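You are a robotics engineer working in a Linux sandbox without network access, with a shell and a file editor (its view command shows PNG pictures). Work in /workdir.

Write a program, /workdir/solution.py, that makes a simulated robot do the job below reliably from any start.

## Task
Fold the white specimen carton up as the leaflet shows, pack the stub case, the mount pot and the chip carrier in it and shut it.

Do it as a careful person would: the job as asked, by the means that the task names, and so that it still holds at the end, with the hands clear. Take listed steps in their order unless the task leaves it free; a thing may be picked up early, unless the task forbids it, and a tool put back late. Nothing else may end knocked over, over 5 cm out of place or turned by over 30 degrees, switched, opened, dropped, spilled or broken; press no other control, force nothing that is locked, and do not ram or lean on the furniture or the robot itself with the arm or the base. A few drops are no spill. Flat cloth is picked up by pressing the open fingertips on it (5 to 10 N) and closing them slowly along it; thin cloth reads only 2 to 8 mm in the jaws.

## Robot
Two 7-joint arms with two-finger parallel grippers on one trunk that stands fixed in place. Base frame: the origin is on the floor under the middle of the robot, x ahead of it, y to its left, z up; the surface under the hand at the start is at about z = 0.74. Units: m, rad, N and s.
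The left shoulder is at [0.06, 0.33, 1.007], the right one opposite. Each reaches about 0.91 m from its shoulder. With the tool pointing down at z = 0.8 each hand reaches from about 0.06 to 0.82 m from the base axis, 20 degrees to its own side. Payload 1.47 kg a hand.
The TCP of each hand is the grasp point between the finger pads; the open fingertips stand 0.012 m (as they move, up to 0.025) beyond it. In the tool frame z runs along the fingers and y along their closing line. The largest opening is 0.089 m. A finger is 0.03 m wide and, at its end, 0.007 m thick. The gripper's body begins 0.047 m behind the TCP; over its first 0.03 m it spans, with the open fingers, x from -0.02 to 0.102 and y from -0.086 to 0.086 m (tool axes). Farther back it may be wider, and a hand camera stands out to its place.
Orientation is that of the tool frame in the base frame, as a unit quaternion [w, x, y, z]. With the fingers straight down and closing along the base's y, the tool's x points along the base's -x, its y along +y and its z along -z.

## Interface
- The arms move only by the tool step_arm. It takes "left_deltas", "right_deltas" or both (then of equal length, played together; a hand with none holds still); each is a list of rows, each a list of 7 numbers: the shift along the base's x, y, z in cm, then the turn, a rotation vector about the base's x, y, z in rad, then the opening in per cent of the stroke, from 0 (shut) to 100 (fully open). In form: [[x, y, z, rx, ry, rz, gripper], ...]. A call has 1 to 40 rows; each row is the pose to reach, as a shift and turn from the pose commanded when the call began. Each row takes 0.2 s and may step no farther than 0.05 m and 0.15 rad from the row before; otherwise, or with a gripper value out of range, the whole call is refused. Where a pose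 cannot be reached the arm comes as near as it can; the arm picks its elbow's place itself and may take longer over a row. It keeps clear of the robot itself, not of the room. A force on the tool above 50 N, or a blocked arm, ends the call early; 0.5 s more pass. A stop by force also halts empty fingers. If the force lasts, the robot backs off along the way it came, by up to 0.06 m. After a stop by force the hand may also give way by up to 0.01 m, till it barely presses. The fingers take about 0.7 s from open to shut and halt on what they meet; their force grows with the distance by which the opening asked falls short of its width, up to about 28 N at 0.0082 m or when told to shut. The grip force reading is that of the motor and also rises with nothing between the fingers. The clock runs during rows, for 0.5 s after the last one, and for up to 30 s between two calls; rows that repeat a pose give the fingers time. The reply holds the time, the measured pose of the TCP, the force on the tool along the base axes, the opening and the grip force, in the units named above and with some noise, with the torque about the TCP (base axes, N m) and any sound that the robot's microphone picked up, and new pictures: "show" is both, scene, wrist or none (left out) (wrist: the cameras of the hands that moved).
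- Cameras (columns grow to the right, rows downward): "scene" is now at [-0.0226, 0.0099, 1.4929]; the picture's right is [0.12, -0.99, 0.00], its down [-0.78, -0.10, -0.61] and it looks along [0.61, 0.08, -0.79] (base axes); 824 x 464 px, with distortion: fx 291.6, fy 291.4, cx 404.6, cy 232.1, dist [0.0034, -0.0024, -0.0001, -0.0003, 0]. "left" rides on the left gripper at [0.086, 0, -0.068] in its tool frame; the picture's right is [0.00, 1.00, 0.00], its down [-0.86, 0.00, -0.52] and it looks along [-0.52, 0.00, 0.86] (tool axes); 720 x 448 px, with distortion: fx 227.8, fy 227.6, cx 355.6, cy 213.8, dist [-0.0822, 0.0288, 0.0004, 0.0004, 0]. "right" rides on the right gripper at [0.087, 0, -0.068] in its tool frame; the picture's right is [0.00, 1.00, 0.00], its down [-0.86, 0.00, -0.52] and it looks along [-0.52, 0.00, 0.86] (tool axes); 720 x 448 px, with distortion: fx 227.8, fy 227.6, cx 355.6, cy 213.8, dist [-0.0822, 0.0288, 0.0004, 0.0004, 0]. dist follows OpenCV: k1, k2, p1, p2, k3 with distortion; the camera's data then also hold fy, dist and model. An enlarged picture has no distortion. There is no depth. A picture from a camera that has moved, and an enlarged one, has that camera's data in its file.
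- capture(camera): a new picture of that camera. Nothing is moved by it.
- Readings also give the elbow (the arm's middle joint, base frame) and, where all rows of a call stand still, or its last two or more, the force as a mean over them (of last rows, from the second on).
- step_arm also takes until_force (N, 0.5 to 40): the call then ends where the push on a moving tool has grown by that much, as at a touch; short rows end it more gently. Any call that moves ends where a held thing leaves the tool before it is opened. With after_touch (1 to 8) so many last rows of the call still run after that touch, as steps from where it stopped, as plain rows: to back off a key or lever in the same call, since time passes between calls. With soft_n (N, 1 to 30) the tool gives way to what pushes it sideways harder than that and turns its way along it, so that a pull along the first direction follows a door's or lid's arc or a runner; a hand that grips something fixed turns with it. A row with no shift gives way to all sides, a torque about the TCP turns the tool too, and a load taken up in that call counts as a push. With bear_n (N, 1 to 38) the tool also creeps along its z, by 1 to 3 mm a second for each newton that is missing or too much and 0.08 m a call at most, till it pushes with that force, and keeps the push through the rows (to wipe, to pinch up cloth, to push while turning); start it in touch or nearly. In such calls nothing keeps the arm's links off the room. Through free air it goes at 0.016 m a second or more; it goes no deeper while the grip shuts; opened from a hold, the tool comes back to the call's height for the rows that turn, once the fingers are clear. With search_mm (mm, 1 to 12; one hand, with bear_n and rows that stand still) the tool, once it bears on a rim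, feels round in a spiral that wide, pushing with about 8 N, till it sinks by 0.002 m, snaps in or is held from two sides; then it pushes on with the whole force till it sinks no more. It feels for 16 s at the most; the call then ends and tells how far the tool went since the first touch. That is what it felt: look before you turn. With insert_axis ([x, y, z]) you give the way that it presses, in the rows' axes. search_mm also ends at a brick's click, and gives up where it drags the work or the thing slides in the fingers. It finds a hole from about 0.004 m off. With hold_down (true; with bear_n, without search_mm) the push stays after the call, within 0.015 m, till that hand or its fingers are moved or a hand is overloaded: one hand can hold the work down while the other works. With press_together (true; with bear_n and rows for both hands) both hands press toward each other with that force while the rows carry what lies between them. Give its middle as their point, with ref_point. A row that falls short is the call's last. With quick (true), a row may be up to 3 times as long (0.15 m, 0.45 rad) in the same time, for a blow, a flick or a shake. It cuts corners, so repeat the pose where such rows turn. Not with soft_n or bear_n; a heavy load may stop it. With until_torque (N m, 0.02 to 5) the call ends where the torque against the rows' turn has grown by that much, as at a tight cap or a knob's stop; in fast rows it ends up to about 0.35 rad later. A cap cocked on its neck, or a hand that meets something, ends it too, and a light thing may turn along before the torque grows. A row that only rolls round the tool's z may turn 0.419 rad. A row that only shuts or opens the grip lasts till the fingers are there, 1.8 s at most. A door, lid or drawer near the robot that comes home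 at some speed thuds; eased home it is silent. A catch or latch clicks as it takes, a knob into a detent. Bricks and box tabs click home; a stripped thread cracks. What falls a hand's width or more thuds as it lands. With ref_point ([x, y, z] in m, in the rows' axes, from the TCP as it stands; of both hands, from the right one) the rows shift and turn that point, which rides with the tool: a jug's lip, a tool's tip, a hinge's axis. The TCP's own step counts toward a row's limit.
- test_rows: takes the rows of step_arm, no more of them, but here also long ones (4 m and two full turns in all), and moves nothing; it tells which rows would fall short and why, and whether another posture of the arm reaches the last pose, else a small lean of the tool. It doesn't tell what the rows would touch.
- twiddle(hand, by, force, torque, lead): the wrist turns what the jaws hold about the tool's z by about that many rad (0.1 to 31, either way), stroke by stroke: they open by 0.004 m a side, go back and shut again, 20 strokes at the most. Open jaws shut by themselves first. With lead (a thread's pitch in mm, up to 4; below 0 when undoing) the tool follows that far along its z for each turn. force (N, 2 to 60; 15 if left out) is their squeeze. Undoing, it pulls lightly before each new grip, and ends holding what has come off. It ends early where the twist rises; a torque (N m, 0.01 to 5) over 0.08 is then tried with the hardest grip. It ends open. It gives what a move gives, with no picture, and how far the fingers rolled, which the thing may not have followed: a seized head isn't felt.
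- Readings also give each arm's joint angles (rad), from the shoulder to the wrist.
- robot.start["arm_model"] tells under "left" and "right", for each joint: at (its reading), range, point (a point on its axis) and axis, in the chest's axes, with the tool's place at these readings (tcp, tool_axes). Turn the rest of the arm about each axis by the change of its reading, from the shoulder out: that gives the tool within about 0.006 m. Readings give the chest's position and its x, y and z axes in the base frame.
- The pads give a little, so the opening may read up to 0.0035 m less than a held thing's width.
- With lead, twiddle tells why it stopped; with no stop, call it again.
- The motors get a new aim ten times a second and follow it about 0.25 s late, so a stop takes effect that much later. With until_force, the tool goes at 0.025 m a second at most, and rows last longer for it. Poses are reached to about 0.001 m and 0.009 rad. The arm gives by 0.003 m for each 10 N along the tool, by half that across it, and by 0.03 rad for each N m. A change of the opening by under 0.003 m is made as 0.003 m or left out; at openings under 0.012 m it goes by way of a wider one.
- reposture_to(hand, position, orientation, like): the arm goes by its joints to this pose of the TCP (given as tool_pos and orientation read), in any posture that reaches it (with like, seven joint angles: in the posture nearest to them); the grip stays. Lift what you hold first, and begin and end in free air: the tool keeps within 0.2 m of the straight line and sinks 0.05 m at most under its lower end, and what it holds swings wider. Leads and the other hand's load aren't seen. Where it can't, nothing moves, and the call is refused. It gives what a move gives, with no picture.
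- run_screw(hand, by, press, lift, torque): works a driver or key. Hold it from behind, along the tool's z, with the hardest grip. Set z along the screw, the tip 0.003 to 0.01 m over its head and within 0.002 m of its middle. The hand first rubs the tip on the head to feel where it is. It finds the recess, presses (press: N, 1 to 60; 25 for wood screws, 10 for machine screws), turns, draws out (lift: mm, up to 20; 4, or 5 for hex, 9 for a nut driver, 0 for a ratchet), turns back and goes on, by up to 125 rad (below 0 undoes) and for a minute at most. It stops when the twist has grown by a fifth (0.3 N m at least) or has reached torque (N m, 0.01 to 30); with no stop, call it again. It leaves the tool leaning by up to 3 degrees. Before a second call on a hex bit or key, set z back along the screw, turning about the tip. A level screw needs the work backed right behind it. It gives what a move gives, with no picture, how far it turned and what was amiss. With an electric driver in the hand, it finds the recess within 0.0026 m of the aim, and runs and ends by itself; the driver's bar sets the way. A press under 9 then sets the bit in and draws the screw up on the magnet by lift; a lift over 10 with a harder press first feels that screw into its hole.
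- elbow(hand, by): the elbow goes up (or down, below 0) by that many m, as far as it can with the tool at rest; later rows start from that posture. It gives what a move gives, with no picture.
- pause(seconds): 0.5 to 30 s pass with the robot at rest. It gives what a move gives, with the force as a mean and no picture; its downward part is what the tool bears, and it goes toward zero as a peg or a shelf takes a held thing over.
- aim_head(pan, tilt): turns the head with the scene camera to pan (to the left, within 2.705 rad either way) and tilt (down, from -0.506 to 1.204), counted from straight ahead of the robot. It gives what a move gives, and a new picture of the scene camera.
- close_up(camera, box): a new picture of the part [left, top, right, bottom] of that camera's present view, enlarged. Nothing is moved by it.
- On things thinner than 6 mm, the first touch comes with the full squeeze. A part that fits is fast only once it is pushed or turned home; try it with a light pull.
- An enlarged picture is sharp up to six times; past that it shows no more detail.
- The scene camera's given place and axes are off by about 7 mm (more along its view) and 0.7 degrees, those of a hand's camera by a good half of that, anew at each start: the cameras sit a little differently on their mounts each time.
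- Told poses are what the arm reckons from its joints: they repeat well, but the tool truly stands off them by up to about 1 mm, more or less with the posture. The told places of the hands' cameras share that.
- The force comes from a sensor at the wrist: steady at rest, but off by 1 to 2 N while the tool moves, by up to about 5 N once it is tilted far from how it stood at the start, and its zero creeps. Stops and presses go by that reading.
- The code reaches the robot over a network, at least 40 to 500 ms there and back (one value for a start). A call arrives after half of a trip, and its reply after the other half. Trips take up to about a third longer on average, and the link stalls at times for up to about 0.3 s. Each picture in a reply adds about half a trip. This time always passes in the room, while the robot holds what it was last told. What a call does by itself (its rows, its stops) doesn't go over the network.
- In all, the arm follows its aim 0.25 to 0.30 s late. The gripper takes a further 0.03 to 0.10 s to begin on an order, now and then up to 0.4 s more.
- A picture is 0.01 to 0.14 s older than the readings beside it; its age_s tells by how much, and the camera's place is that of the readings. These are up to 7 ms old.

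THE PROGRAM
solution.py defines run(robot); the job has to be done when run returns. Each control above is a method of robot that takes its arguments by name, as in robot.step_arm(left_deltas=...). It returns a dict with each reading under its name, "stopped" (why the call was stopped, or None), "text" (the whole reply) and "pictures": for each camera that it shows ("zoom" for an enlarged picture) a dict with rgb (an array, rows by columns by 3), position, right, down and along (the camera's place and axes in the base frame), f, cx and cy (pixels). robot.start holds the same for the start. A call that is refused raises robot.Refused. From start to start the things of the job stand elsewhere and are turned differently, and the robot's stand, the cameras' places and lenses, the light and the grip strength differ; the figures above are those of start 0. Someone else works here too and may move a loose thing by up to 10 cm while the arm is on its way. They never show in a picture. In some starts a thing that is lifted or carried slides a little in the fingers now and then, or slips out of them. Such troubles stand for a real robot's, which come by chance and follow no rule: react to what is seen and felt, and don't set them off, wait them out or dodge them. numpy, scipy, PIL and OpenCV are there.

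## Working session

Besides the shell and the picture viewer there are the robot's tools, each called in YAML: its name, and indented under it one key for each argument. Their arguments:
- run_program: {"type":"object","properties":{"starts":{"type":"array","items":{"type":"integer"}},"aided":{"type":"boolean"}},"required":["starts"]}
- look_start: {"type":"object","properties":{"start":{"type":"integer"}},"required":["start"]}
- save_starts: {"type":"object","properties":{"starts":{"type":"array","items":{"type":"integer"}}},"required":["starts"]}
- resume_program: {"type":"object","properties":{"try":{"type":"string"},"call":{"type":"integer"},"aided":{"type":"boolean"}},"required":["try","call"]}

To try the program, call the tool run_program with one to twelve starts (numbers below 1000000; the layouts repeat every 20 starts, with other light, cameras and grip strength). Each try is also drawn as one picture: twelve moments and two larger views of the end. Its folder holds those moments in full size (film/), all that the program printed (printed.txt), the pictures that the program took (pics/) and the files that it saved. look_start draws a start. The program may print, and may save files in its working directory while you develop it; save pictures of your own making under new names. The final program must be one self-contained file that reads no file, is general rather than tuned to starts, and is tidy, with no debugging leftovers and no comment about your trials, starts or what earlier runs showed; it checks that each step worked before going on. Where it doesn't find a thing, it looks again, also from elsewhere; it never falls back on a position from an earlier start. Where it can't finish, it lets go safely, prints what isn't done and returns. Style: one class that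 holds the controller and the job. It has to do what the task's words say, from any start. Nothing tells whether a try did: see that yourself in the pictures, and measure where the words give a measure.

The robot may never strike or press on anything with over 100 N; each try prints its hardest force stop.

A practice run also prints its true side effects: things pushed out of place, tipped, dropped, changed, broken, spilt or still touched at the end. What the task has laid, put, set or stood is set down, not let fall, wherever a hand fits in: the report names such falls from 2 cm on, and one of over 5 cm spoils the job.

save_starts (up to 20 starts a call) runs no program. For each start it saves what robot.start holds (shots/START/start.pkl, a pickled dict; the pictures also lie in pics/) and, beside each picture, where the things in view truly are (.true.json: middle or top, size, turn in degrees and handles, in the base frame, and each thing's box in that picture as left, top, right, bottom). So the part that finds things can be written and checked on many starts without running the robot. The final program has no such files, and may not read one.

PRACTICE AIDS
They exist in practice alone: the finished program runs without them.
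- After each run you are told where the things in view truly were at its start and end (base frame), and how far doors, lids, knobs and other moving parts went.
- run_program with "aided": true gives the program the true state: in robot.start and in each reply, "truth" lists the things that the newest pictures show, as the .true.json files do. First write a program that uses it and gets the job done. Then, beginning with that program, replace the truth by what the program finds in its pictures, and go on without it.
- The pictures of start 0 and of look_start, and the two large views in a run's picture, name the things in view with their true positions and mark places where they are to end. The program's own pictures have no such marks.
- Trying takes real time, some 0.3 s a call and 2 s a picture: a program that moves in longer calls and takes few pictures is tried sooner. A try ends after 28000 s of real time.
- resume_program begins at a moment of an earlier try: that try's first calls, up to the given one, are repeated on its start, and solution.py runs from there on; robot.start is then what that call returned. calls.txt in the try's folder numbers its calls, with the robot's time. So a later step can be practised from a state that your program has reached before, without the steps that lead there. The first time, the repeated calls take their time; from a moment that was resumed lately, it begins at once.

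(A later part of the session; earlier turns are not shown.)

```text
truly, parts that move: white specimen carton left back ear turns from 90 (shut) to 0 (open) degrees: 0 at the start, -1.5 to 172 on the way, 89.8 at the end; white specimen carton left side turns from 90 (shut) to 0 (open) degrees: -0 at the start, -0 to 135.2 on the way, 89.6 at the end; white specimen carton left front ear turns from 90 (shut) to 0 (open) degrees: -0 at the start, -1.5 to 155.4 on the way, 89.6 at the end; white specimen carton left lid wing turns from 90 (shut) to 0 (open) degrees: 0 at the start, 0 to 168.5 on the way, 89.5 at the end; white specimen carton back wall turns from 90 (shut) to 0 (open) degrees: 0 at the start, -1.2 to 90.9 on the way, 87.4 at the end; white specimen carton lid turns from 90 (shut) to 0 (open) degrees: 0 at the start, -0.3 to 93.4 on the way, 93.4 at the end; white specimen carton front wall turns from 90 (shut) to 0 (open) degrees: -0 at the start, -1.2 to 91.9 on the way, 89.4 at the end; white specimen carton wall top turns from 90 (shut) to 0 (open) degrees: 0 at the start, -0.2 to 98.2 on the way, 93.6 at the end
The carton is packed and shut.

start 53017: the program ran to its end; ended at 787 s after 406 calls; force stops 0; side effects: none; picture: runs/072_start53017/film.png
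truly, at the start (base frame, m): white specimen carton middle [0.55, -0.048, 0.741], turned 7.0 degrees; stub case middle [0.736, 0.12, 0.75], turned -154.0 degrees; white specimen carton inside top [0.55, -0.046, 0.743], turned 7.0 degrees; mount pot middle [0.735, 0.031, 0.75], turned -167.0 degrees; chip carrier middle [0.762, -0.096, 0.749], turned 130.0 degrees; white specimen carton left front ear middle [0.459, -0.168, 0.741], turned to -0.0 degrees (shut 90.0, open 0.0); white specimen carton inner wall middle [0.571, -0.207, 0.741], turned to 0.0 degrees (shut 90.0, open 0.0); white specimen carton wall top middle [0.567, -0.18, 0.741], turned to 0.0 degrees (shut 90.0, open 0.0); white specimen carton front wall middle [0.564, -0.153, 0.741], turned to -0.0 degrees (shut 90.0, open 0.0); white specimen carton left side middle [0.446, -0.061, 0.741], turned to -0.0 degrees (shut 90.0, open 0.0); white specimen carton left lid wing middle [0.429, 0.148, 0.741], turned to 0.0 degrees (shut 90.0, open 0.0); white specimen carton lid middle [0.525, 0.157, 0.741], turned to 0.0 degrees (shut 90.0, open 0.0); white specimen carton right front ear middle [0.669, -0.141, 0.741], turned to -0.0 degrees (shut 90.0, open 0.0); white specimen carton lid flap middle [0.512, 0.252, 0.741], turned to -0.0 degrees (shut 90.0, open 0.0); white specimen carton left back ear middle [0.433, 0.043, 0.741], turned to 0.0 degrees (shut 90.0, open 0.0); white specimen carton back wall middle [0.537, 0.057, 0.741], turned to 0.0 degrees (shut 90.0, open 0.0)
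truly, at the end (base frame, m): white specimen carton middle [0.539, -0.098, 0.741], turned 2.0 degrees; stub case middle [0.504, -0.099, 0.753], turned -88.0 degrees; white specimen carton inside top [0.539, -0.097, 0.743], turned 2.0 degrees; mount pot middle [0.735, 0.031, 0.75], turned -167.0 degrees; chip carrier middle [0.762, -0.096, 0.749], turned 130.0 degrees; white specimen carton left front ear middle [0.489, -0.178, 0.766], turned to 89.6 degrees (shut 90.0, open 0.0); white specimen carton lid flap middle [0.53, 0.19, 0.76], turned to 71.9 degrees (shut 90.0, open 0.0); white specimen carton wall top middle [0.541, -0.177, 0.79], turned to 90.1 degrees (shut 90.0, open 0.0); white specimen carton front wall middle [0.541, -0.18, 0.766], turned to 89.4 degrees (shut 90.0, open 0.0); white specimen carton inner wall middle [0.541, -0.173, 0.766], turned to 89.0 degrees (shut 90.0, open 0.0); white specimen carton left lid wing middle [0.455, 0.109, 0.76], turned to 88.8 degrees (shut 90.0, open 0.0); white specimen carton left side middle [0.457, -0.101, 0.766], turned to 89.2 degrees (shut 90.0, open 0.0); white specimen carton lid middle [0.532, 0.108, 0.742], turned to -0.0 degrees (shut 90.0, open 0.0); new target middle [0.69, -0.42, 0.759], turned -90.0 degrees; white specimen carton left back ear middle [0.482, -0.024, 0.766], turned to 94.1 degrees (shut 90.0, open 0.0); white specimen carton right lid wing middle [0.609, 0.113, 0.76], turned to 90.1 degrees (shut 90.0, open 0.0)
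truly, parts that move: white specimen carton left front ear turns from 90 (shut) to 0 (open) degrees: -0 at the start, -3.4 to 156.4 on the way, 89.6 at the end; white specimen carton inner wall turns from 90 (shut) to 0 (open) degrees: 0 at the start, 0 to 107.6 on the way, 89 at the end; white specimen carton wall top turns from 90 (shut) to 0 (open) degrees: 0 at the start, -0.2 to 90.2 on the way, 90.1 at the end; white specimen carton front wall turns from 90 (shut) to 0 (open) degrees: -0 at the start, -2.1 to 95.4 on the way, 89.4 at the end; white specimen carton left side turns from 90 (shut) to 0 (open) degrees: -0 at the start, -0 to 136.4 on the way, 89.2 at the end; white specimen carton left lid wing turns from 90 (shut) to 0 (open) degrees: 0 at the start, 0 to 166.8 on the way, 88.8 at the end; white specimen carton lid turns from 90 (shut) to 0 (open) degrees: 0 at the start, -0.1 to 0.5 on the way, -0 at the end; white specimen carton right front ear turns from 90 (shut) to 0 (open) degrees: -0 at the start, -3 to 158.6 on the way, 89.6 at the end
pack the mount pot: the mount pot is not where it was
pack the mount pot: the mount pot is not where it was
pack the mount pot: the mount pot is not where it was
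pack the mount pot: the mount pot is not where it was
pack the mount pot: the mount pot is not where it was
pack the mount pot: the mount pot is not where it was
pack the mount pot: the mount pot is not where it was
Not done: pack the mount pot; pack the chip carrier; shut the lid

start 64000: the program ran to its end; ended at 756 s after 427 calls; force stops 0; side effects: none; picture: runs/072_start64000/film.png
truly, at the start (base frame, m): white specimen carton middle [0.503, -0.01, 0.741], turned 0.0 degrees; stub case middle [0.767, 0.145, 0.75], turned -102.0 degrees; white specimen carton inside top [0.503, -0.008, 0.743], turned 0.0 degrees; mount pot middle [0.737, -0.027, 0.75], turned -111.0 degrees; chip carrier middle [0.727, -0.148, 0.749], turned 54.0 degrees; white specimen carton left lid wing middle [0.407, 0.199, 0.741], turned to 0.0 degrees (shut 90.0, open 0.0); white specimen carton lid middle [0.503, 0.196, 0.741], turned to 0.0 degrees (shut 90.0, open 0.0); white specimen carton left back ear middle [0.398, 0.095, 0.741], turned to 0.0 degrees (shut 90.0, open 0.0); white specimen carton back wall middle [0.503, 0.096, 0.741], turned to 0.0 degrees (shut 90.0, open 0.0); white specimen carton left front ear middle [0.398, -0.117, 0.741], turned to -0.0 degrees (shut 90.0, open 0.0); white specimen carton inner wall middle [0.503, -0.17, 0.741], turned to 0.0 degrees (shut 90.0, open 0.0); white specimen carton wall top middle [0.503, -0.143, 0.741], turned to 0.0 degrees (shut 90.0, open 0.0); white specimen carton front wall middle [0.503, -0.116, 0.741], turned to -0.0 degrees (shut 90.0, open 0.0); white specimen carton lid flap middle [0.503, 0.292, 0.741], turned to -0.0 degrees (shut 90.0, open 0.0); white specimen carton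 right lid wing middle [0.598, 0.199, 0.741], turned to 0.0 degrees (shut 90.0, open 0.0); white specimen carton left side middle [0.397, -0.01, 0.741], turned to -0.0 degrees (shut 90.0, open 0.0)
truly, at the end (base frame, m): white specimen carton middle [0.501, -0.099, 0.741], turned 3.0 degrees; stub case middle [0.467, -0.101, 0.753], turned -87.0 degrees; white specimen carton inside top [0.501, -0.097, 0.743], turned 3.0 degrees; mount pot middle [0.532, -0.067, 0.753], turned -113.0 degrees; chip carrier middle [0.535, -0.122, 0.752], turned 93.0 degrees; white specimen carton left front ear middle [0.452, -0.18, 0.766], turned to 89.6 degrees (shut 90.0, open 0.0); white specimen carton wall top middle [0.505, -0.177, 0.789], turned to 90.6 degrees (shut 90.0, open 0.0); white specimen carton front wall middle [0.505, -0.181, 0.766], turned to 89.4 degrees (shut 90.0, open 0.0); white specimen carton inner wall middle [0.504, -0.173, 0.766], turned to 88.5 degrees (shut 90.0, open 0.0); white specimen carton lid flap middle [0.504, -0.169, 0.77], turned to 86.9 degrees (shut 90.0, open 0.0); white specimen carton left side middle [0.419, -0.103, 0.766], turned to 89.3 degrees (shut 90.0, open 0.0); white specimen carton left lid wing middle [0.423, -0.098, 0.771], turned to 89.0 degrees (shut 90.0, open 0.0); white specimen carton right front ear middle [0.557, -0.175, 0.766], turned to 89.6 degrees (shut 90.0, open 0.0); white specimen carton lid middle [0.5, -0.092, 0.789], turned to 92.7 degrees (shut 90.0, open 0.0); white specimen carton left back ear middle [0.442, -0.023, 0.766], turned to 89.4 degrees (shut 90.0, open 0.0); new target middle [0.69, -0.42, 0.759], turned -90.0 degrees
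truly, parts that move: white specimen carton left lid wing turns from 90 (shut) to 0 (open) degrees: 0 at the start, -0.1 to 169 on the way, 89 at the end; white specimen carton lid turns from 90 (shut) to 0 (open) degrees: 0 at the start, -0.3 to 92.7 on the way, 92.7 at the end; white specimen carton left back ear turns from 90 (shut) to 0 (open) degrees: 0 at the start, -3.2 to 172 on the way, 89.4 at the end; white specimen carton back wall turns from 90 (shut) to 0 (open) degrees: 0 at the start, -1.7 to 90.9 on the way, 87.4 at the end; white specimen carton left front ear turns from 90 (shut) to 0 (open) degrees: -0 at the start, -3.2 to 156.7 on the way, 89.6 at the end; white specimen carton inner wall turns from 90 (shut) to 0 (open) degrees: 0 at the start, 0 to 120.6 on the way, 88.5 at the end; white specimen carton wall top turns from 90 (shut) to 0 (open) degrees: 0 at the start, -0.2 to 91.8 on the way, 90.6 at the end; white specimen carton front wall turns from 90 (shut) to 0 (open) degrees: -0 at the start, -0.3 to 95.2 on the way, 89.4 at the end
The carton is packed and shut.

start 75004: the program ran to its end; ended at 742 s after 405 calls; force stops 0; side effects: none; picture: runs/072_start75004/film.png
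truly, at the start (base frame, m): white specimen carton middle [0.44, -0.132, 0.741], turned 3.0 degrees; stub case middle [0.576, 0.205, 0.75], turned -9.0 degrees; white specimen carton inside top [0.44, -0.13, 0.743], turned 3.0 degrees; mount pot middle [0.594, -0.085, 0.75], turned -149.0 degrees; chip carrier middle [0.62, -0.192, 0.749], turned -99.0 degrees; white specimen carton inner wall middle [0.448, -0.292, 0.741], turned to 0.0 degrees (shut 90.0, open 0.0); white specimen carton wall top middle [0.447, -0.265, 0.741], turned to 0.0 degrees (shut 90.0, open 0.0); new target middle [0.54, -0.42, 0.759], turned -90.0 degrees; white specimen carton front wall middle [0.445, -0.238, 0.741], turned to -0.0 degrees (shut 90.0, open 0.0); white specimen carton right front ear middle [0.551, -0.234, 0.741], turned to -0.0 degrees (shut 90.0, open 0.0); white specimen carton lid middle [0.43, 0.074, 0.741], turned to 0.0 degrees (shut 90.0, open 0.0); white specimen carton lid flap middle [0.425, 0.17, 0.741], turned to -0.0 degrees (shut 90.0, open 0.0); white specimen carton right lid wing middle [0.525, 0.082, 0.741], turned to 0.0 degrees (shut 90.0, open 0.0); white specimen carton left front ear middle [0.34, -0.244, 0.741], turned to -0.0 degrees (shut 90.0, open 0.0); white specimen carton left lid wing middle [0.334, 0.072, 0.741], turned to 0.0 degrees (shut 90.0, open 0.0); white specimen carton right side middle [0.546, -0.127, 0.741], turned to -0.0 degrees (shut 90.0, open 0.0)
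truly, at the end (base frame, m): white specimen carton middle [0.408, -0.099, 0.741], turned 0.0 degrees; stub case middle [0.372, -0.099, 0.753], turned 90.0 degrees; white specimen carton inside top [0.408, -0.097, 0.743], turned 0.0 degrees; mount pot middle [0.441, -0.067, 0.753], turned 116.0 degrees; chip carrier middle [0.44, -0.123, 0.752], turned -180.0 degrees; white specimen carton wall top middle [0.409, -0.177, 0.789], turned to 93.9 degrees (shut 90.0, open 0.0); white specimen carton front wall middle [0.409, -0.181, 0.766], turned to 89.4 degrees (shut 90.0, open 0.0); white specimen carton inner wall middle [0.409, -0.174, 0.765], turned to 85.2 degrees (shut 90.0, open 0.0); white specimen carton lid flap middle [0.409, -0.169, 0.769], turned to 86.7 degrees (shut 90.0, open 0.0); new target middle [0.54, -0.42, 0.759], turned -90.0 degrees; white specimen carton right front ear middle [0.461, -0.177, 0.766], turned to 89.6 degrees (shut 90.0, open 0.0); white specimen carton left side middle [0.326, -0.099, 0.766], turned to 89.7 degrees (shut 90.0, open 0.0); white specimen carton left lid wing middle [0.331, -0.095, 0.771], turned to 89.7 degrees (shut 90.0, open 0.0); white specimen carton lid middle [0.408, -0.092, 0.789], turned to 92.9 degrees (shut 90.0, open 0.0); white specimen carton right lid wing middle [0.485, -0.094, 0.771], turned to 90.7 degrees (shut 90.0, open 0.0); white specimen carton right side middle [0.49, -0.098, 0.766], turned to 89.7 degrees (shut 90.0, open 0.0)
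truly, parts that move: white specimen carton inner wall turns from 90 (shut) to 0 (open) degrees: 0 at the start, 0 to 109.3 on the way, 85.2 at the end; white specimen carton wall top turns from 90 (shut) to 0 (open) degrees: 0 at the start, -0.2 to 97.9 on the way, 93.9 at the end; white specimen carton front wall turns from 90 (shut) to 0 (open) degrees: -0 at the start, -1.1 to 92.1 on the way, 89.4 at the end; white specimen carton right front ear turns from 90 (shut) to 0 (open) degrees: -0 at the start, -4 to 158 on the way, 89.6 at the end; white specimen carton lid turns from 90 (shut) to 0 (open) degrees: 0 at the start, -0.2 to 92.9 on the way, 92.9 at the end; white specimen carton lid flap turns from 90 (shut) to 0 (open) degrees: -0 at the start, -0 to 136.5 on the way, 86.7 at the end; white specimen carton right lid wing turns from 90 (shut) to 0 (open) degrees: 0 at the start, 0 to 170.6 on the way, 90.7 at the end; white specimen carton left front ear turns from 90 (shut) to 0 (open) degrees: -0 at the start, -0.1 to 157.7 on the way, 89.6 at the end
The carton is packed and shut.

start 86010: the program ran to its end; ended at 751 s after 419 calls; force stops 0; side effects: none; picture: runs/072_start86010/film.png
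truly, at the start (base frame, m): white specimen carton middle [0.463, 0.0, 0.741], turned 25.0 degrees; stub case middle [0.66, -0.088, 0.75], turned -97.0 degrees; white specimen carton inside top [0.462, 0.001, 0.743], turned 25.0 degrees; mount pot middle [0.738, 0.072, 0.75], turned 153.0 degrees; chip carrier middle [0.745, -0.081, 0.749], turned -150.0 degrees; white specimen carton left front ear middle [0.412, -0.142, 0.741], turned to -0.0 degrees (shut 90.0, open 0.0); white specimen carton wall top middle [0.519, -0.121, 0.741], turned to 0.0 degrees (shut 90.0, open 0.0); white specimen carton inner wall middle [0.53, -0.146, 0.741], turned to 0.0 degrees (shut 90.0, open 0.0); white specimen carton front wall middle [0.507, -0.096, 0.741], turned to -0.0 degrees (shut 90.0, open 0.0); white specimen carton back wall middle [0.419, 0.096, 0.741], turned to 0.0 degrees (shut 90.0, open 0.0); white specimen carton right back ear middle [0.515, 0.139, 0.741], turned to 0.0 degrees (shut 90.0, open 0.0); white specimen carton lid middle [0.377, 0.187, 0.741], turned to 0.0 degrees (shut 90.0, open 0.0); white specimen carton left side middle [0.367, -0.045, 0.741], turned to -0.0 degrees (shut 90.0, open 0.0); white specimen carton right lid wing middle [0.462, 0.23, 0.741], turned to 0.0 degrees (shut 90.0, open 0.0); white specimen carton left back ear middle [0.323, 0.051, 0.741], turned to 0.0 degrees (shut 90.0, open 0.0); white specimen carton right side middle [0.559, 0.044, 0.741], turned to -0.0 degrees (shut 90.0, open 0.0)
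truly, at the end (base frame, m): white specimen carton middle [0.453, -0.1, 0.741], turned 3.0 degrees; stub case middle [0.418, -0.099, 0.753], turned -87.0 degrees; white specimen carton inside top [0.453, -0.099, 0.743], turned 3.0 degrees; mount pot middle [0.485, -0.072, 0.753], turned -120.0 degrees; chip carrier middle [0.487, -0.127, 0.752], turned -87.0 degrees; white specimen carton left front ear middle [0.404, -0.181, 0.766], turned to 89.6 degrees (shut 90.0, open 0.0); white specimen carton wall top middle [0.457, -0.179, 0.789], turned to 93.0 degrees (shut 90.0, open 0.0); white specimen carton front wall middle [0.457, -0.182, 0.766], turned to 89.4 degrees (shut 90.0, open 0.0); white specimen carton lid flap middle [0.456, -0.171, 0.772], turned to 87.5 degrees (shut 90.0, open 0.0); white specimen carton inner wall middle [0.457, -0.175, 0.765], turned to 86.2 degrees (shut 90.0, open 0.0); white specimen carton right front ear middle [0.509, -0.176, 0.766], turned to 89.6 degrees (shut 90.0, open 0.0); white specimen carton left side middle [0.371, -0.105, 0.766], turned to 89.6 degrees (shut 90.0, open 0.0); white specimen carton left lid wing middle [0.375, -0.101, 0.772], turned to 88.6 degrees (shut 90.0, open 0.0); white specimen carton lid middle [0.452, -0.093, 0.79], turned to 92.0 degrees (shut 90.0, open 0.0); new target middle [0.64, -0.37, 0.759], turned -90.0 degrees; white specimen carton right lid wing middle [0.529, -0.092, 0.772], turned to 90.7 degrees (shut 90.0, open 0.0)
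truly, parts that move: white specimen carton left front ear turns from 90 (shut) to 0 (open) degrees: -0 at the start, -0.4 to 157.7 on the way, 89.6 at the end; white specimen carton wall top turns from 90 (shut) to 0 (open) degrees: 0 at the start, -0.1 to 98.3 on the way, 93 at the end; white specimen carton inner wall turns from 90 (shut) to 0 (open) degrees: 0 at the start, 0 to 109.4 on the way, 86.2 at the end; white specimen carton front wall turns from 90 (shut) to 0 (open) degrees: -0 at the start, -1.3 to 90.5 on the way, 89.4 at the end; white specimen carton back wall turns from 90 (shut) to 0 (open) degrees: 0 at the start, -1.5 to 90.9 on the way, 87.3 at the end; white specimen carton right back ear turns from 90 (shut) to 0 (open) degrees: 0 at the start, -3.4 to 172 on the way, 89.4 at the end; white specimen carton lid turns from 90 (shut) to 0 (open) degrees: 0 at the start, -0.3 to 92 on the way, 92 at the end; white specimen carton left side turns from 90 (shut) to 0 (open) degrees: -0 at the start, -0 to 134.3 on the way, 89.6 at the end
The carton is packed and shut.

start 97011: the program ran to its end; ended at 789 s after 417 calls; force stops 0; side effects: none; picture: runs/072_start97011/film.png
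truly, at the start (base frame, m): white specimen carton middle [0.368, 0.107, 0.741], turned 13.0 degrees; stub case middle [0.587, 0.155, 0.75], turned 26.0 degrees; white specimen carton inside top [0.367, 0.109, 0.743], turned 13.0 degrees; mount pot middle [0.601, 0.013, 0.75], turned 68.0 degrees; chip carrier middle [0.54, -0.122, 0.749], turned -73.0 degrees; new target middle [0.49, -0.37, 0.759], turned -90.0 degrees; white specimen carton right back ear middle [0.447, 0.233, 0.741], turned to 0.0 degrees (shut 90.0, open 0.0); white specimen carton back wall middle [0.344, 0.211, 0.741], turned to 0.0 degrees (shut 90.0, open 0.0); white specimen carton right lid wing middle [0.415, 0.333, 0.741], turned to 0.0 degrees (shut 90.0, open 0.0); white specimen carton lid middle [0.322, 0.309, 0.741], turned to 0.0 degrees (shut 90.0, open 0.0); magnetron leaflet middle [0.719, -0.53, 0.873], turned -90.0 degrees; white specimen carton right side middle [0.471, 0.131, 0.741], turned to -0.0 degrees (shut 90.0, open 0.0); carton leaflet middle [0.747, 0.042, 0.873], turned -90.0 degrees; white specimen carton left back ear middle [0.242, 0.187, 0.741], turned to 0.0 degrees (shut 90.0, open 0.0); white specimen carton left lid wing middle [0.228, 0.291, 0.741], turned to 0.0 degrees (shut 90.0, open 0.0); white specimen carton lid flap middle [0.301, 0.402, 0.741], turned to -0.0 degrees (shut 90.0, open 0.0)
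truly, at the end (base frame, m): white specimen carton middle [0.368, -0.076, 0.741], turned 0.0 degrees; stub case middle [0.334, -0.077, 0.753], turned 90.0 degrees; white specimen carton inside top [0.368, -0.074, 0.743], turned 0.0 degrees; mount pot middle [0.402, -0.048, 0.753], turned 163.0 degrees; chip carrier middle [0.402, -0.101, 0.752], turned -90.0 degrees; new target middle [0.49, -0.37, 0.759], turned -90.0 degrees; white specimen carton wall top middle [0.368, -0.155, 0.789], turned to 92.2 degrees (shut 90.0, open 0.0); white specimen carton front wall middle [0.368, -0.158, 0.766], turned to 89.4 degrees (shut 90.0, open 0.0); white specimen carton inner wall middle [0.368, -0.151, 0.766], turned to 87.0 degrees (shut 90.0, open 0.0); white specimen carton lid flap middle [0.368, -0.146, 0.769], turned to 86.8 degrees (shut 90.0, open 0.0); white specimen carton right front ear middle [0.421, -0.154, 0.766], turned to 89.6 degrees (shut 90.0, open 0.0); white specimen carton lid middle [0.368, -0.069, 0.789], turned to 92.8 degrees (shut 90.0, open 0.0); white specimen carton left side middle [0.286, -0.076, 0.766], turned to 89.5 degrees (shut 90.0, open 0.0); white specimen carton left lid wing middle [0.291, -0.072, 0.771], turned to 89.5 degrees (shut 90.0, open 0.0); white specimen carton right lid wing middle [0.444, -0.072, 0.771], turned to 92.2 degrees (shut 90.0, open 0.0); white specimen carton right side middle [0.45, -0.076, 0.766], turned to 89.5 degrees (shut 90.0, open 0.0)
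truly, parts that move: white specimen carton right back ear turns from 90 (shut) to 0 (open) degrees: 0 at the start, -4.9 to 172 on the way, 89.7 at the end; white specimen carton back wall turns from 90 (shut) to 0 (open) degrees: 0 at the start, -1.7 to 90.9 on the way, 87.4 at the end; white specimen carton right lid wing turns from 90 (shut) to 0 (open) degrees: 0 at the start, 0 to 172 on the way, 92.2 at the end; white specimen carton lid turns from 90 (shut) to 0 (open) degrees: 0 at the start, -0.2 to 92.8 on the way, 92.8 at the end; white specimen carton right side turns from 90 (shut) to 0 (open) degrees: -0 at the start, -0 to 137.2 on the way, 89.5 at the end; white specimen carton left back ear turns from 90 (shut) to 0 (open) degrees: 0 at the start, -1.6 to 172 on the way, 89.8 at the end; white specimen carton left lid wing turns from 90 (shut) to 0 (open) degrees: 0 at the start, 0 to 168.6 on the way, 89.5 at the end; white specimen carton lid flap turns from 90 (shut) to 0 (open) degrees: -0 at the start, -0 to 136.9 on the way, 86.8 at the end
The carton is packed and shut.

start 108019: the program ran to its end; ended at 767 s after 415 calls; force stops 0; side effects: none; picture: runs/072_start108019/film.png
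truly, at the start (base frame, m): white specimen carton middle [0.368, 0.039, 0.741], turned 3.0 degrees; stub case middle [0.532, 0.246, 0.75], turned -94.0 degrees; white specimen carton inside top [0.368, 0.04, 0.743], turned 3.0 degrees; mount pot middle [0.558, 0.163, 0.75], turned 173.0 degrees; chip carrier middle [0.574, 0.09, 0.749], turned -87.0 degrees; white specimen carton right front ear middle [0.48, -0.062, 0.741], turned to -0.0 degrees (shut 90.0, open 0.0); white specimen carton front wall middle [0.374, -0.067, 0.741], turned to -0.0 degrees (shut 90.0, open 0.0); white specimen carton right side middle [0.474, 0.045, 0.741], turned to -0.0 degrees (shut 90.0, open 0.0); white specimen carton wall top middle [0.376, -0.094, 0.741], turned to 0.0 degrees (shut 90.0, open 0.0); white specimen carton right lid wing middle [0.451, 0.253, 0.741], turned to 0.0 degrees (shut 90.0, open 0.0); white specimen carton inner wall middle [0.378, -0.121, 0.741], turned to 0.0 degrees (shut 90.0, open 0.0); white specimen carton lid flap middle [0.351, 0.34, 0.741], turned to -0.0 degrees (shut 90.0, open 0.0); white specimen carton left front ear middle [0.269, -0.075, 0.741], turned to -0.0 degrees (shut 90.0, open 0.0); white specimen carton right back ear middle [0.467, 0.15, 0.741], turned to 0.0 degrees (shut 90.0, open 0.0); white specimen carton lid middle [0.356, 0.245, 0.741], turned to 0.0 degrees (shut 90.0, open 0.0); white specimen carton left side middle [0.263, 0.033, 0.741], turned to -0.0 degrees (shut 90.0, open 0.0)
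truly, at the end (base frame, m): white specimen carton middle [0.41, -0.109, 0.741], turned 3.0 degrees; stub case middle [0.377, -0.111, 0.753], turned -87.0 degrees; white specimen carton inside top [0.41, -0.107, 0.743], turned 3.0 degrees; mount pot middle [0.442, -0.078, 0.753], turned -134.0 degrees; chip carrier middle [0.445, -0.135, 0.752], turned 3.0 degrees; new target middle [0.49, -0.32, 0.759], turned -90.0 degrees; white specimen carton wall top middle [0.415, -0.187, 0.789], turned to 92.3 degrees (shut 90.0, open 0.0); white specimen carton front wall middle [0.415, -0.19, 0.766], turned to 89.4 degrees (shut 90.0, open 0.0); white specimen carton inner wall middle [0.415, -0.183, 0.766], turned to 86.9 degrees (shut 90.0, open 0.0); white specimen carton lid flap middle [0.415, -0.179, 0.77], turned to 86.8 degrees (shut 90.0, open 0.0); white specimen carton right front ear middle [0.467, -0.184, 0.766], turned to 89.6 degrees (shut 90.0, open 0.0); white specimen carton left side middle [0.329, -0.113, 0.766], turned to 89.5 degrees (shut 90.0, open 0.0); white specimen carton left lid wing middle [0.334, -0.109, 0.771], turned to 91.5 degrees (shut 90.0, open 0.0); white specimen carton lid middle [0.41, -0.102, 0.789], turned to 92.8 degrees (shut 90.0, open 0.0); white specimen carton right lid wing middle [0.486, -0.1, 0.771], turned to 91.5 degrees (shut 90.0, open 0.0); white specimen carton right side middle [0.492, -0.104, 0.766], turned to 89.5 degrees (shut 90.0, open 0.0)
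truly, parts that move: white specimen carton right front ear turns from 90 (shut) to 0 (open) degrees: -0 at the start, -4.1 to 157.1 on the way, 89.6 at the end; white specimen carton front wall turns from 90 (shut) to 0 (open) degrees: -0 at the start, -0.9 to 91 on the way, 89.4 at the end; white specimen carton right side turns from 90 (shut) to 0 (open) degrees: -0 at the start, -0 to 136.8 on the way, 89.5 at the end; white specimen carton wall top turns from 90 (shut) to 0 (open) degrees: 0 at the start, -0.1 to 98.2 on the way, 92.3 at the end; white specimen carton right lid wing turns from 90 (shut) to 0 (open) degrees: 0 at the start, 0 to 172 on the way, 91.5 at the end; white specimen carton inner wall turns from 90 (shut) to 0 (open) degrees: 0 at the start, -0.6 to 109.8 on the way, 86.9 at the end; white specimen carton lid flap turns from 90 (shut) to 0 (open) degrees: -0 at the start, -0 to 138.1 on the way, 86.8 at the end; white specimen carton left front ear turns from 90 (shut) to 0 (open) degrees: -0 at the start, -0.6 to 158.4 on the way, 89.6 at the end
The carton is packed and shut.

start 119014: the program ran to its end; ended at 726 s after 417 calls; force stops 0; side effects: none; picture: runs/072_start119014/film.png
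truly, at the start (base frame, m): white specimen carton middle [0.551, 0.079, 0.741], turned 15.0 degrees; stub case middle [0.76, 0.095, 0.75], turned 41.0 degrees; white specimen carton inside top [0.55, 0.081, 0.743], turned 15.0 degrees; mount pot middle [0.724, 0.186, 0.75], turned 68.0 degrees; chip carrier middle [0.682, -0.188, 0.749], turned 178.0 degrees; white specimen carton left lid wing middle [0.403, 0.256, 0.741], turned to 0.0 degrees (shut 90.0, open 0.0); white specimen carton left back ear middle [0.421, 0.153, 0.741], turned to 0.0 degrees (shut 90.0, open 0.0); white specimen carton left front ear middle [0.477, -0.052, 0.741], turned to -0.0 degrees (shut 90.0, open 0.0); white specimen carton lid middle [0.496, 0.278, 0.741], turned to 0.0 degrees (shut 90.0, open 0.0); white specimen carton back wall middle [0.522, 0.181, 0.741], turned to 0.0 degrees (shut 90.0, open 0.0); white specimen carton lid flap middle [0.47, 0.371, 0.741], turned to -0.0 degrees (shut 90.0, open 0.0); white specimen carton inner wall middle [0.593, -0.075, 0.741], turned to 0.0 degrees (shut 90.0, open 0.0); white specimen carton wall top middle [0.586, -0.049, 0.741], turned to 0.0 degrees (shut 90.0, open 0.0); white specimen carton front wall middle [0.579, -0.023, 0.741], turned to -0.0 degrees (shut 90.0, open 0.0); white specimen carton left side middle [0.449, 0.051, 0.741], turned to -0.0 degrees (shut 90.0, open 0.0); white specimen carton right lid wing middle [0.587, 0.307, 0.741], turned to 0.0 degrees (shut 90.0, open 0.0)
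truly, at the end (base frame, m): white specimen carton middle [0.505, -0.102, 0.741], turned 2.0 degrees; stub case middle [0.471, -0.102, 0.753], turned 92.0 degrees; white specimen carton inside top [0.505, -0.101, 0.743], turned 2.0 degrees; mount pot middle [0.537, -0.074, 0.753], turned 70.0 degrees; chip carrier middle [0.539, -0.127, 0.752], turned -178.0 degrees; white specimen carton wall top middle [0.508, -0.181, 0.789], turned to 94.1 degrees (shut 90.0, open 0.0); white specimen carton front wall middle [0.508, -0.184, 0.766], turned to 89.4 degrees (shut 90.0, open 0.0); white specimen carton inner wall middle [0.508, -0.177, 0.765], turned to 85.0 degrees (shut 90.0, open 0.0); white specimen carton lid flap middle [0.508, -0.172, 0.766], turned to 85.7 degrees (shut 90.0, open 0.0); white specimen carton left side middle [0.424, -0.106, 0.766], turned to 89.7 degrees (shut 90.0, open 0.0); white specimen carton left lid wing middle [0.428, -0.101, 0.769], turned to 89.3 degrees (shut 90.0, open 0.0); white specimen carton right front ear middle [0.561, -0.178, 0.766], turned to 89.6 degrees (shut 90.0, open 0.0); white specimen carton lid middle [0.505, -0.095, 0.788], turned to 94.0 degrees (shut 90.0, open 0.0); white specimen carton left back ear middle [0.447, -0.026, 0.766], turned to 89.4 degrees (shut 90.0, open 0.0); new target middle [0.69, -0.42, 0.759], turned -90.0 degrees; white specimen carton right lid wing middle [0.582, -0.095, 0.769], turned to 90.6 degrees (shut 90.0, open 0.0)
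truly, parts that move: white specimen carton left lid wing turns from 90 (shut) to 0 (open) degrees: 0 at the start, -0.1 to 170.2 on the way, 89.3 at the end; white specimen carton left back ear turns from 90 (shut) to 0 (open) degrees: 0 at the start, -1.9 to 172 on the way, 89.4 at the end; white specimen carton left front ear turns from 90 (shut) to 0 (open) degrees: -0 at the start, -2 to 157.7 on the way, 89.6 at the end; white specimen carton lid turns from 90 (shut) to 0 (open) degrees: 0 at the start, -0.4 to 94 on the way, 94 at the end; white specimen carton back wall turns from 90 (shut) to 0 (open) degrees: 0 at the start, -1.6 to 90.8 on the way, 87.5 at the end; white specimen carton lid flap turns from 90 (shut) to 0 (open) degrees: -0 at the start, -0 to 136.1 on the way, 85.7 at the end; white specimen carton inner wall turns from 90 (shut) to 0 (open) degrees: 0 at the start, 0 to 107.6 on the way, 85 at the end; white specimen carton wall top turns from 90 (shut) to 0 (open) degrees: 0 at the start, -0.1 to 98 on the way, 94.1 at the end
The carton is packed and shut.
```

```bash
cd /workdir; ls; ls src dev; ls runs/072_start53017 runs/072_start53017/pics | head -100; cat runs/072_start53017/printed.txt
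```

```text
__pycache__
dev
pics
runs
shots
solution.py
src
start0
dev:
d_fold_050.py
e1.py
e10.py
e11.py
e12.py
e13.py
e14.py
e15.py
e16.py
e17.py
e18.py
e19.py
e2.py
e20.py
e21.py
e3.py
e4.py
e5.py
e6.py
e7.py
e8.py
e9.py
embed.py
ends.py
final.py
final_068.py
final_069.py
final_072.py
kin.py
lg.sh
lib.py
mk.sh
mont.py
off.py
prim.py
rec.py
src_054
src_057
src_067
sum.sh
t1.py
t10.py
t11.py
t12.py
t13.py
t14.py
t15.py
t2.py
t3.py
t4.py
t5.py
t6.py
t7.py
t8.py
t9.py
top.py
v.py
v62.py

src:
a_head.py
a_model.py
b_ctrl.py
c_see.py
d_fold.py
dev0.py
e_pack.py
f_job.py
mk.sh
st.py
x0.py
x1.py
x2.py
x3.py
y0.py
y1.py
y2.py
y3.py
y4.py
y5.py
y6.py
runs/072_start53017:
calls.txt
film
film.png
pics
printed.txt
solution.py

runs/072_start53017/pics:
000_left.json
000_left.png
000_right.json
000_right.png
000_scene.json
000_scene.png
004_scene.json
004_scene.png
005_scene.json
005_scene.png
017_left.json
017_left.png
018_right.json
018_right.png
022_left.json
022_left.png
023_right.json
023_right.png
027_left.json
027_left.png
028_right.json
028_right.png
032_scene.json
032_scene.png
033_scene.json
033_scene.png
034_zoom.json
034_zoom.png
038_left.json
038_left.png
039_right.json
039_right.png
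040_scene.json
040_scene.png
050_left.json
050_left.png
051_right.json
051_right.png
052_scene.json
052_scene.png
057_left.json
057_left.png
058_right.json
058_right.png
059_scene.json
059_scene.png
065_left.json
065_left.png
066_right.json
066_right.png
067_scene.json
067_scene.png
081_left.json
081_left.png
083_left.json
083_left.png
084_right.json
084_right.png
091_left.json
091_left.png
092_right.json
092_right.png
094_scene.json
094_scene.png
099_left.json
099_left.png
101_right.json
101_right.png
102_scene.json
102_scene.png
114_right.json
114_right.png
116_left.json
116_left.png
117_right.json
117_right.png
124_left.json
124_left.png
125_scene.json
125_scene.png
131_left.json
131_left.png
133_right.json
133_right.png
134_scene.json
134_scene.png
139_left.json
139_left.png
140_right.json
140_right.png
144_left.json
pack the mount pot: the mount pot is not where it was
pack the mount pot: the mount pot is not where it was
pack the mount pot: the mount pot is not where it was
pack the mount pot: the mount pot is not where it was
pack the mount pot: the mount pot is not where it was
pack the mount pot: the mount pot is not where it was
pack the mount pot: the mount pot is not where it was
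Not done: pack the mount pot; pack the chip carrier; shut the lid
```

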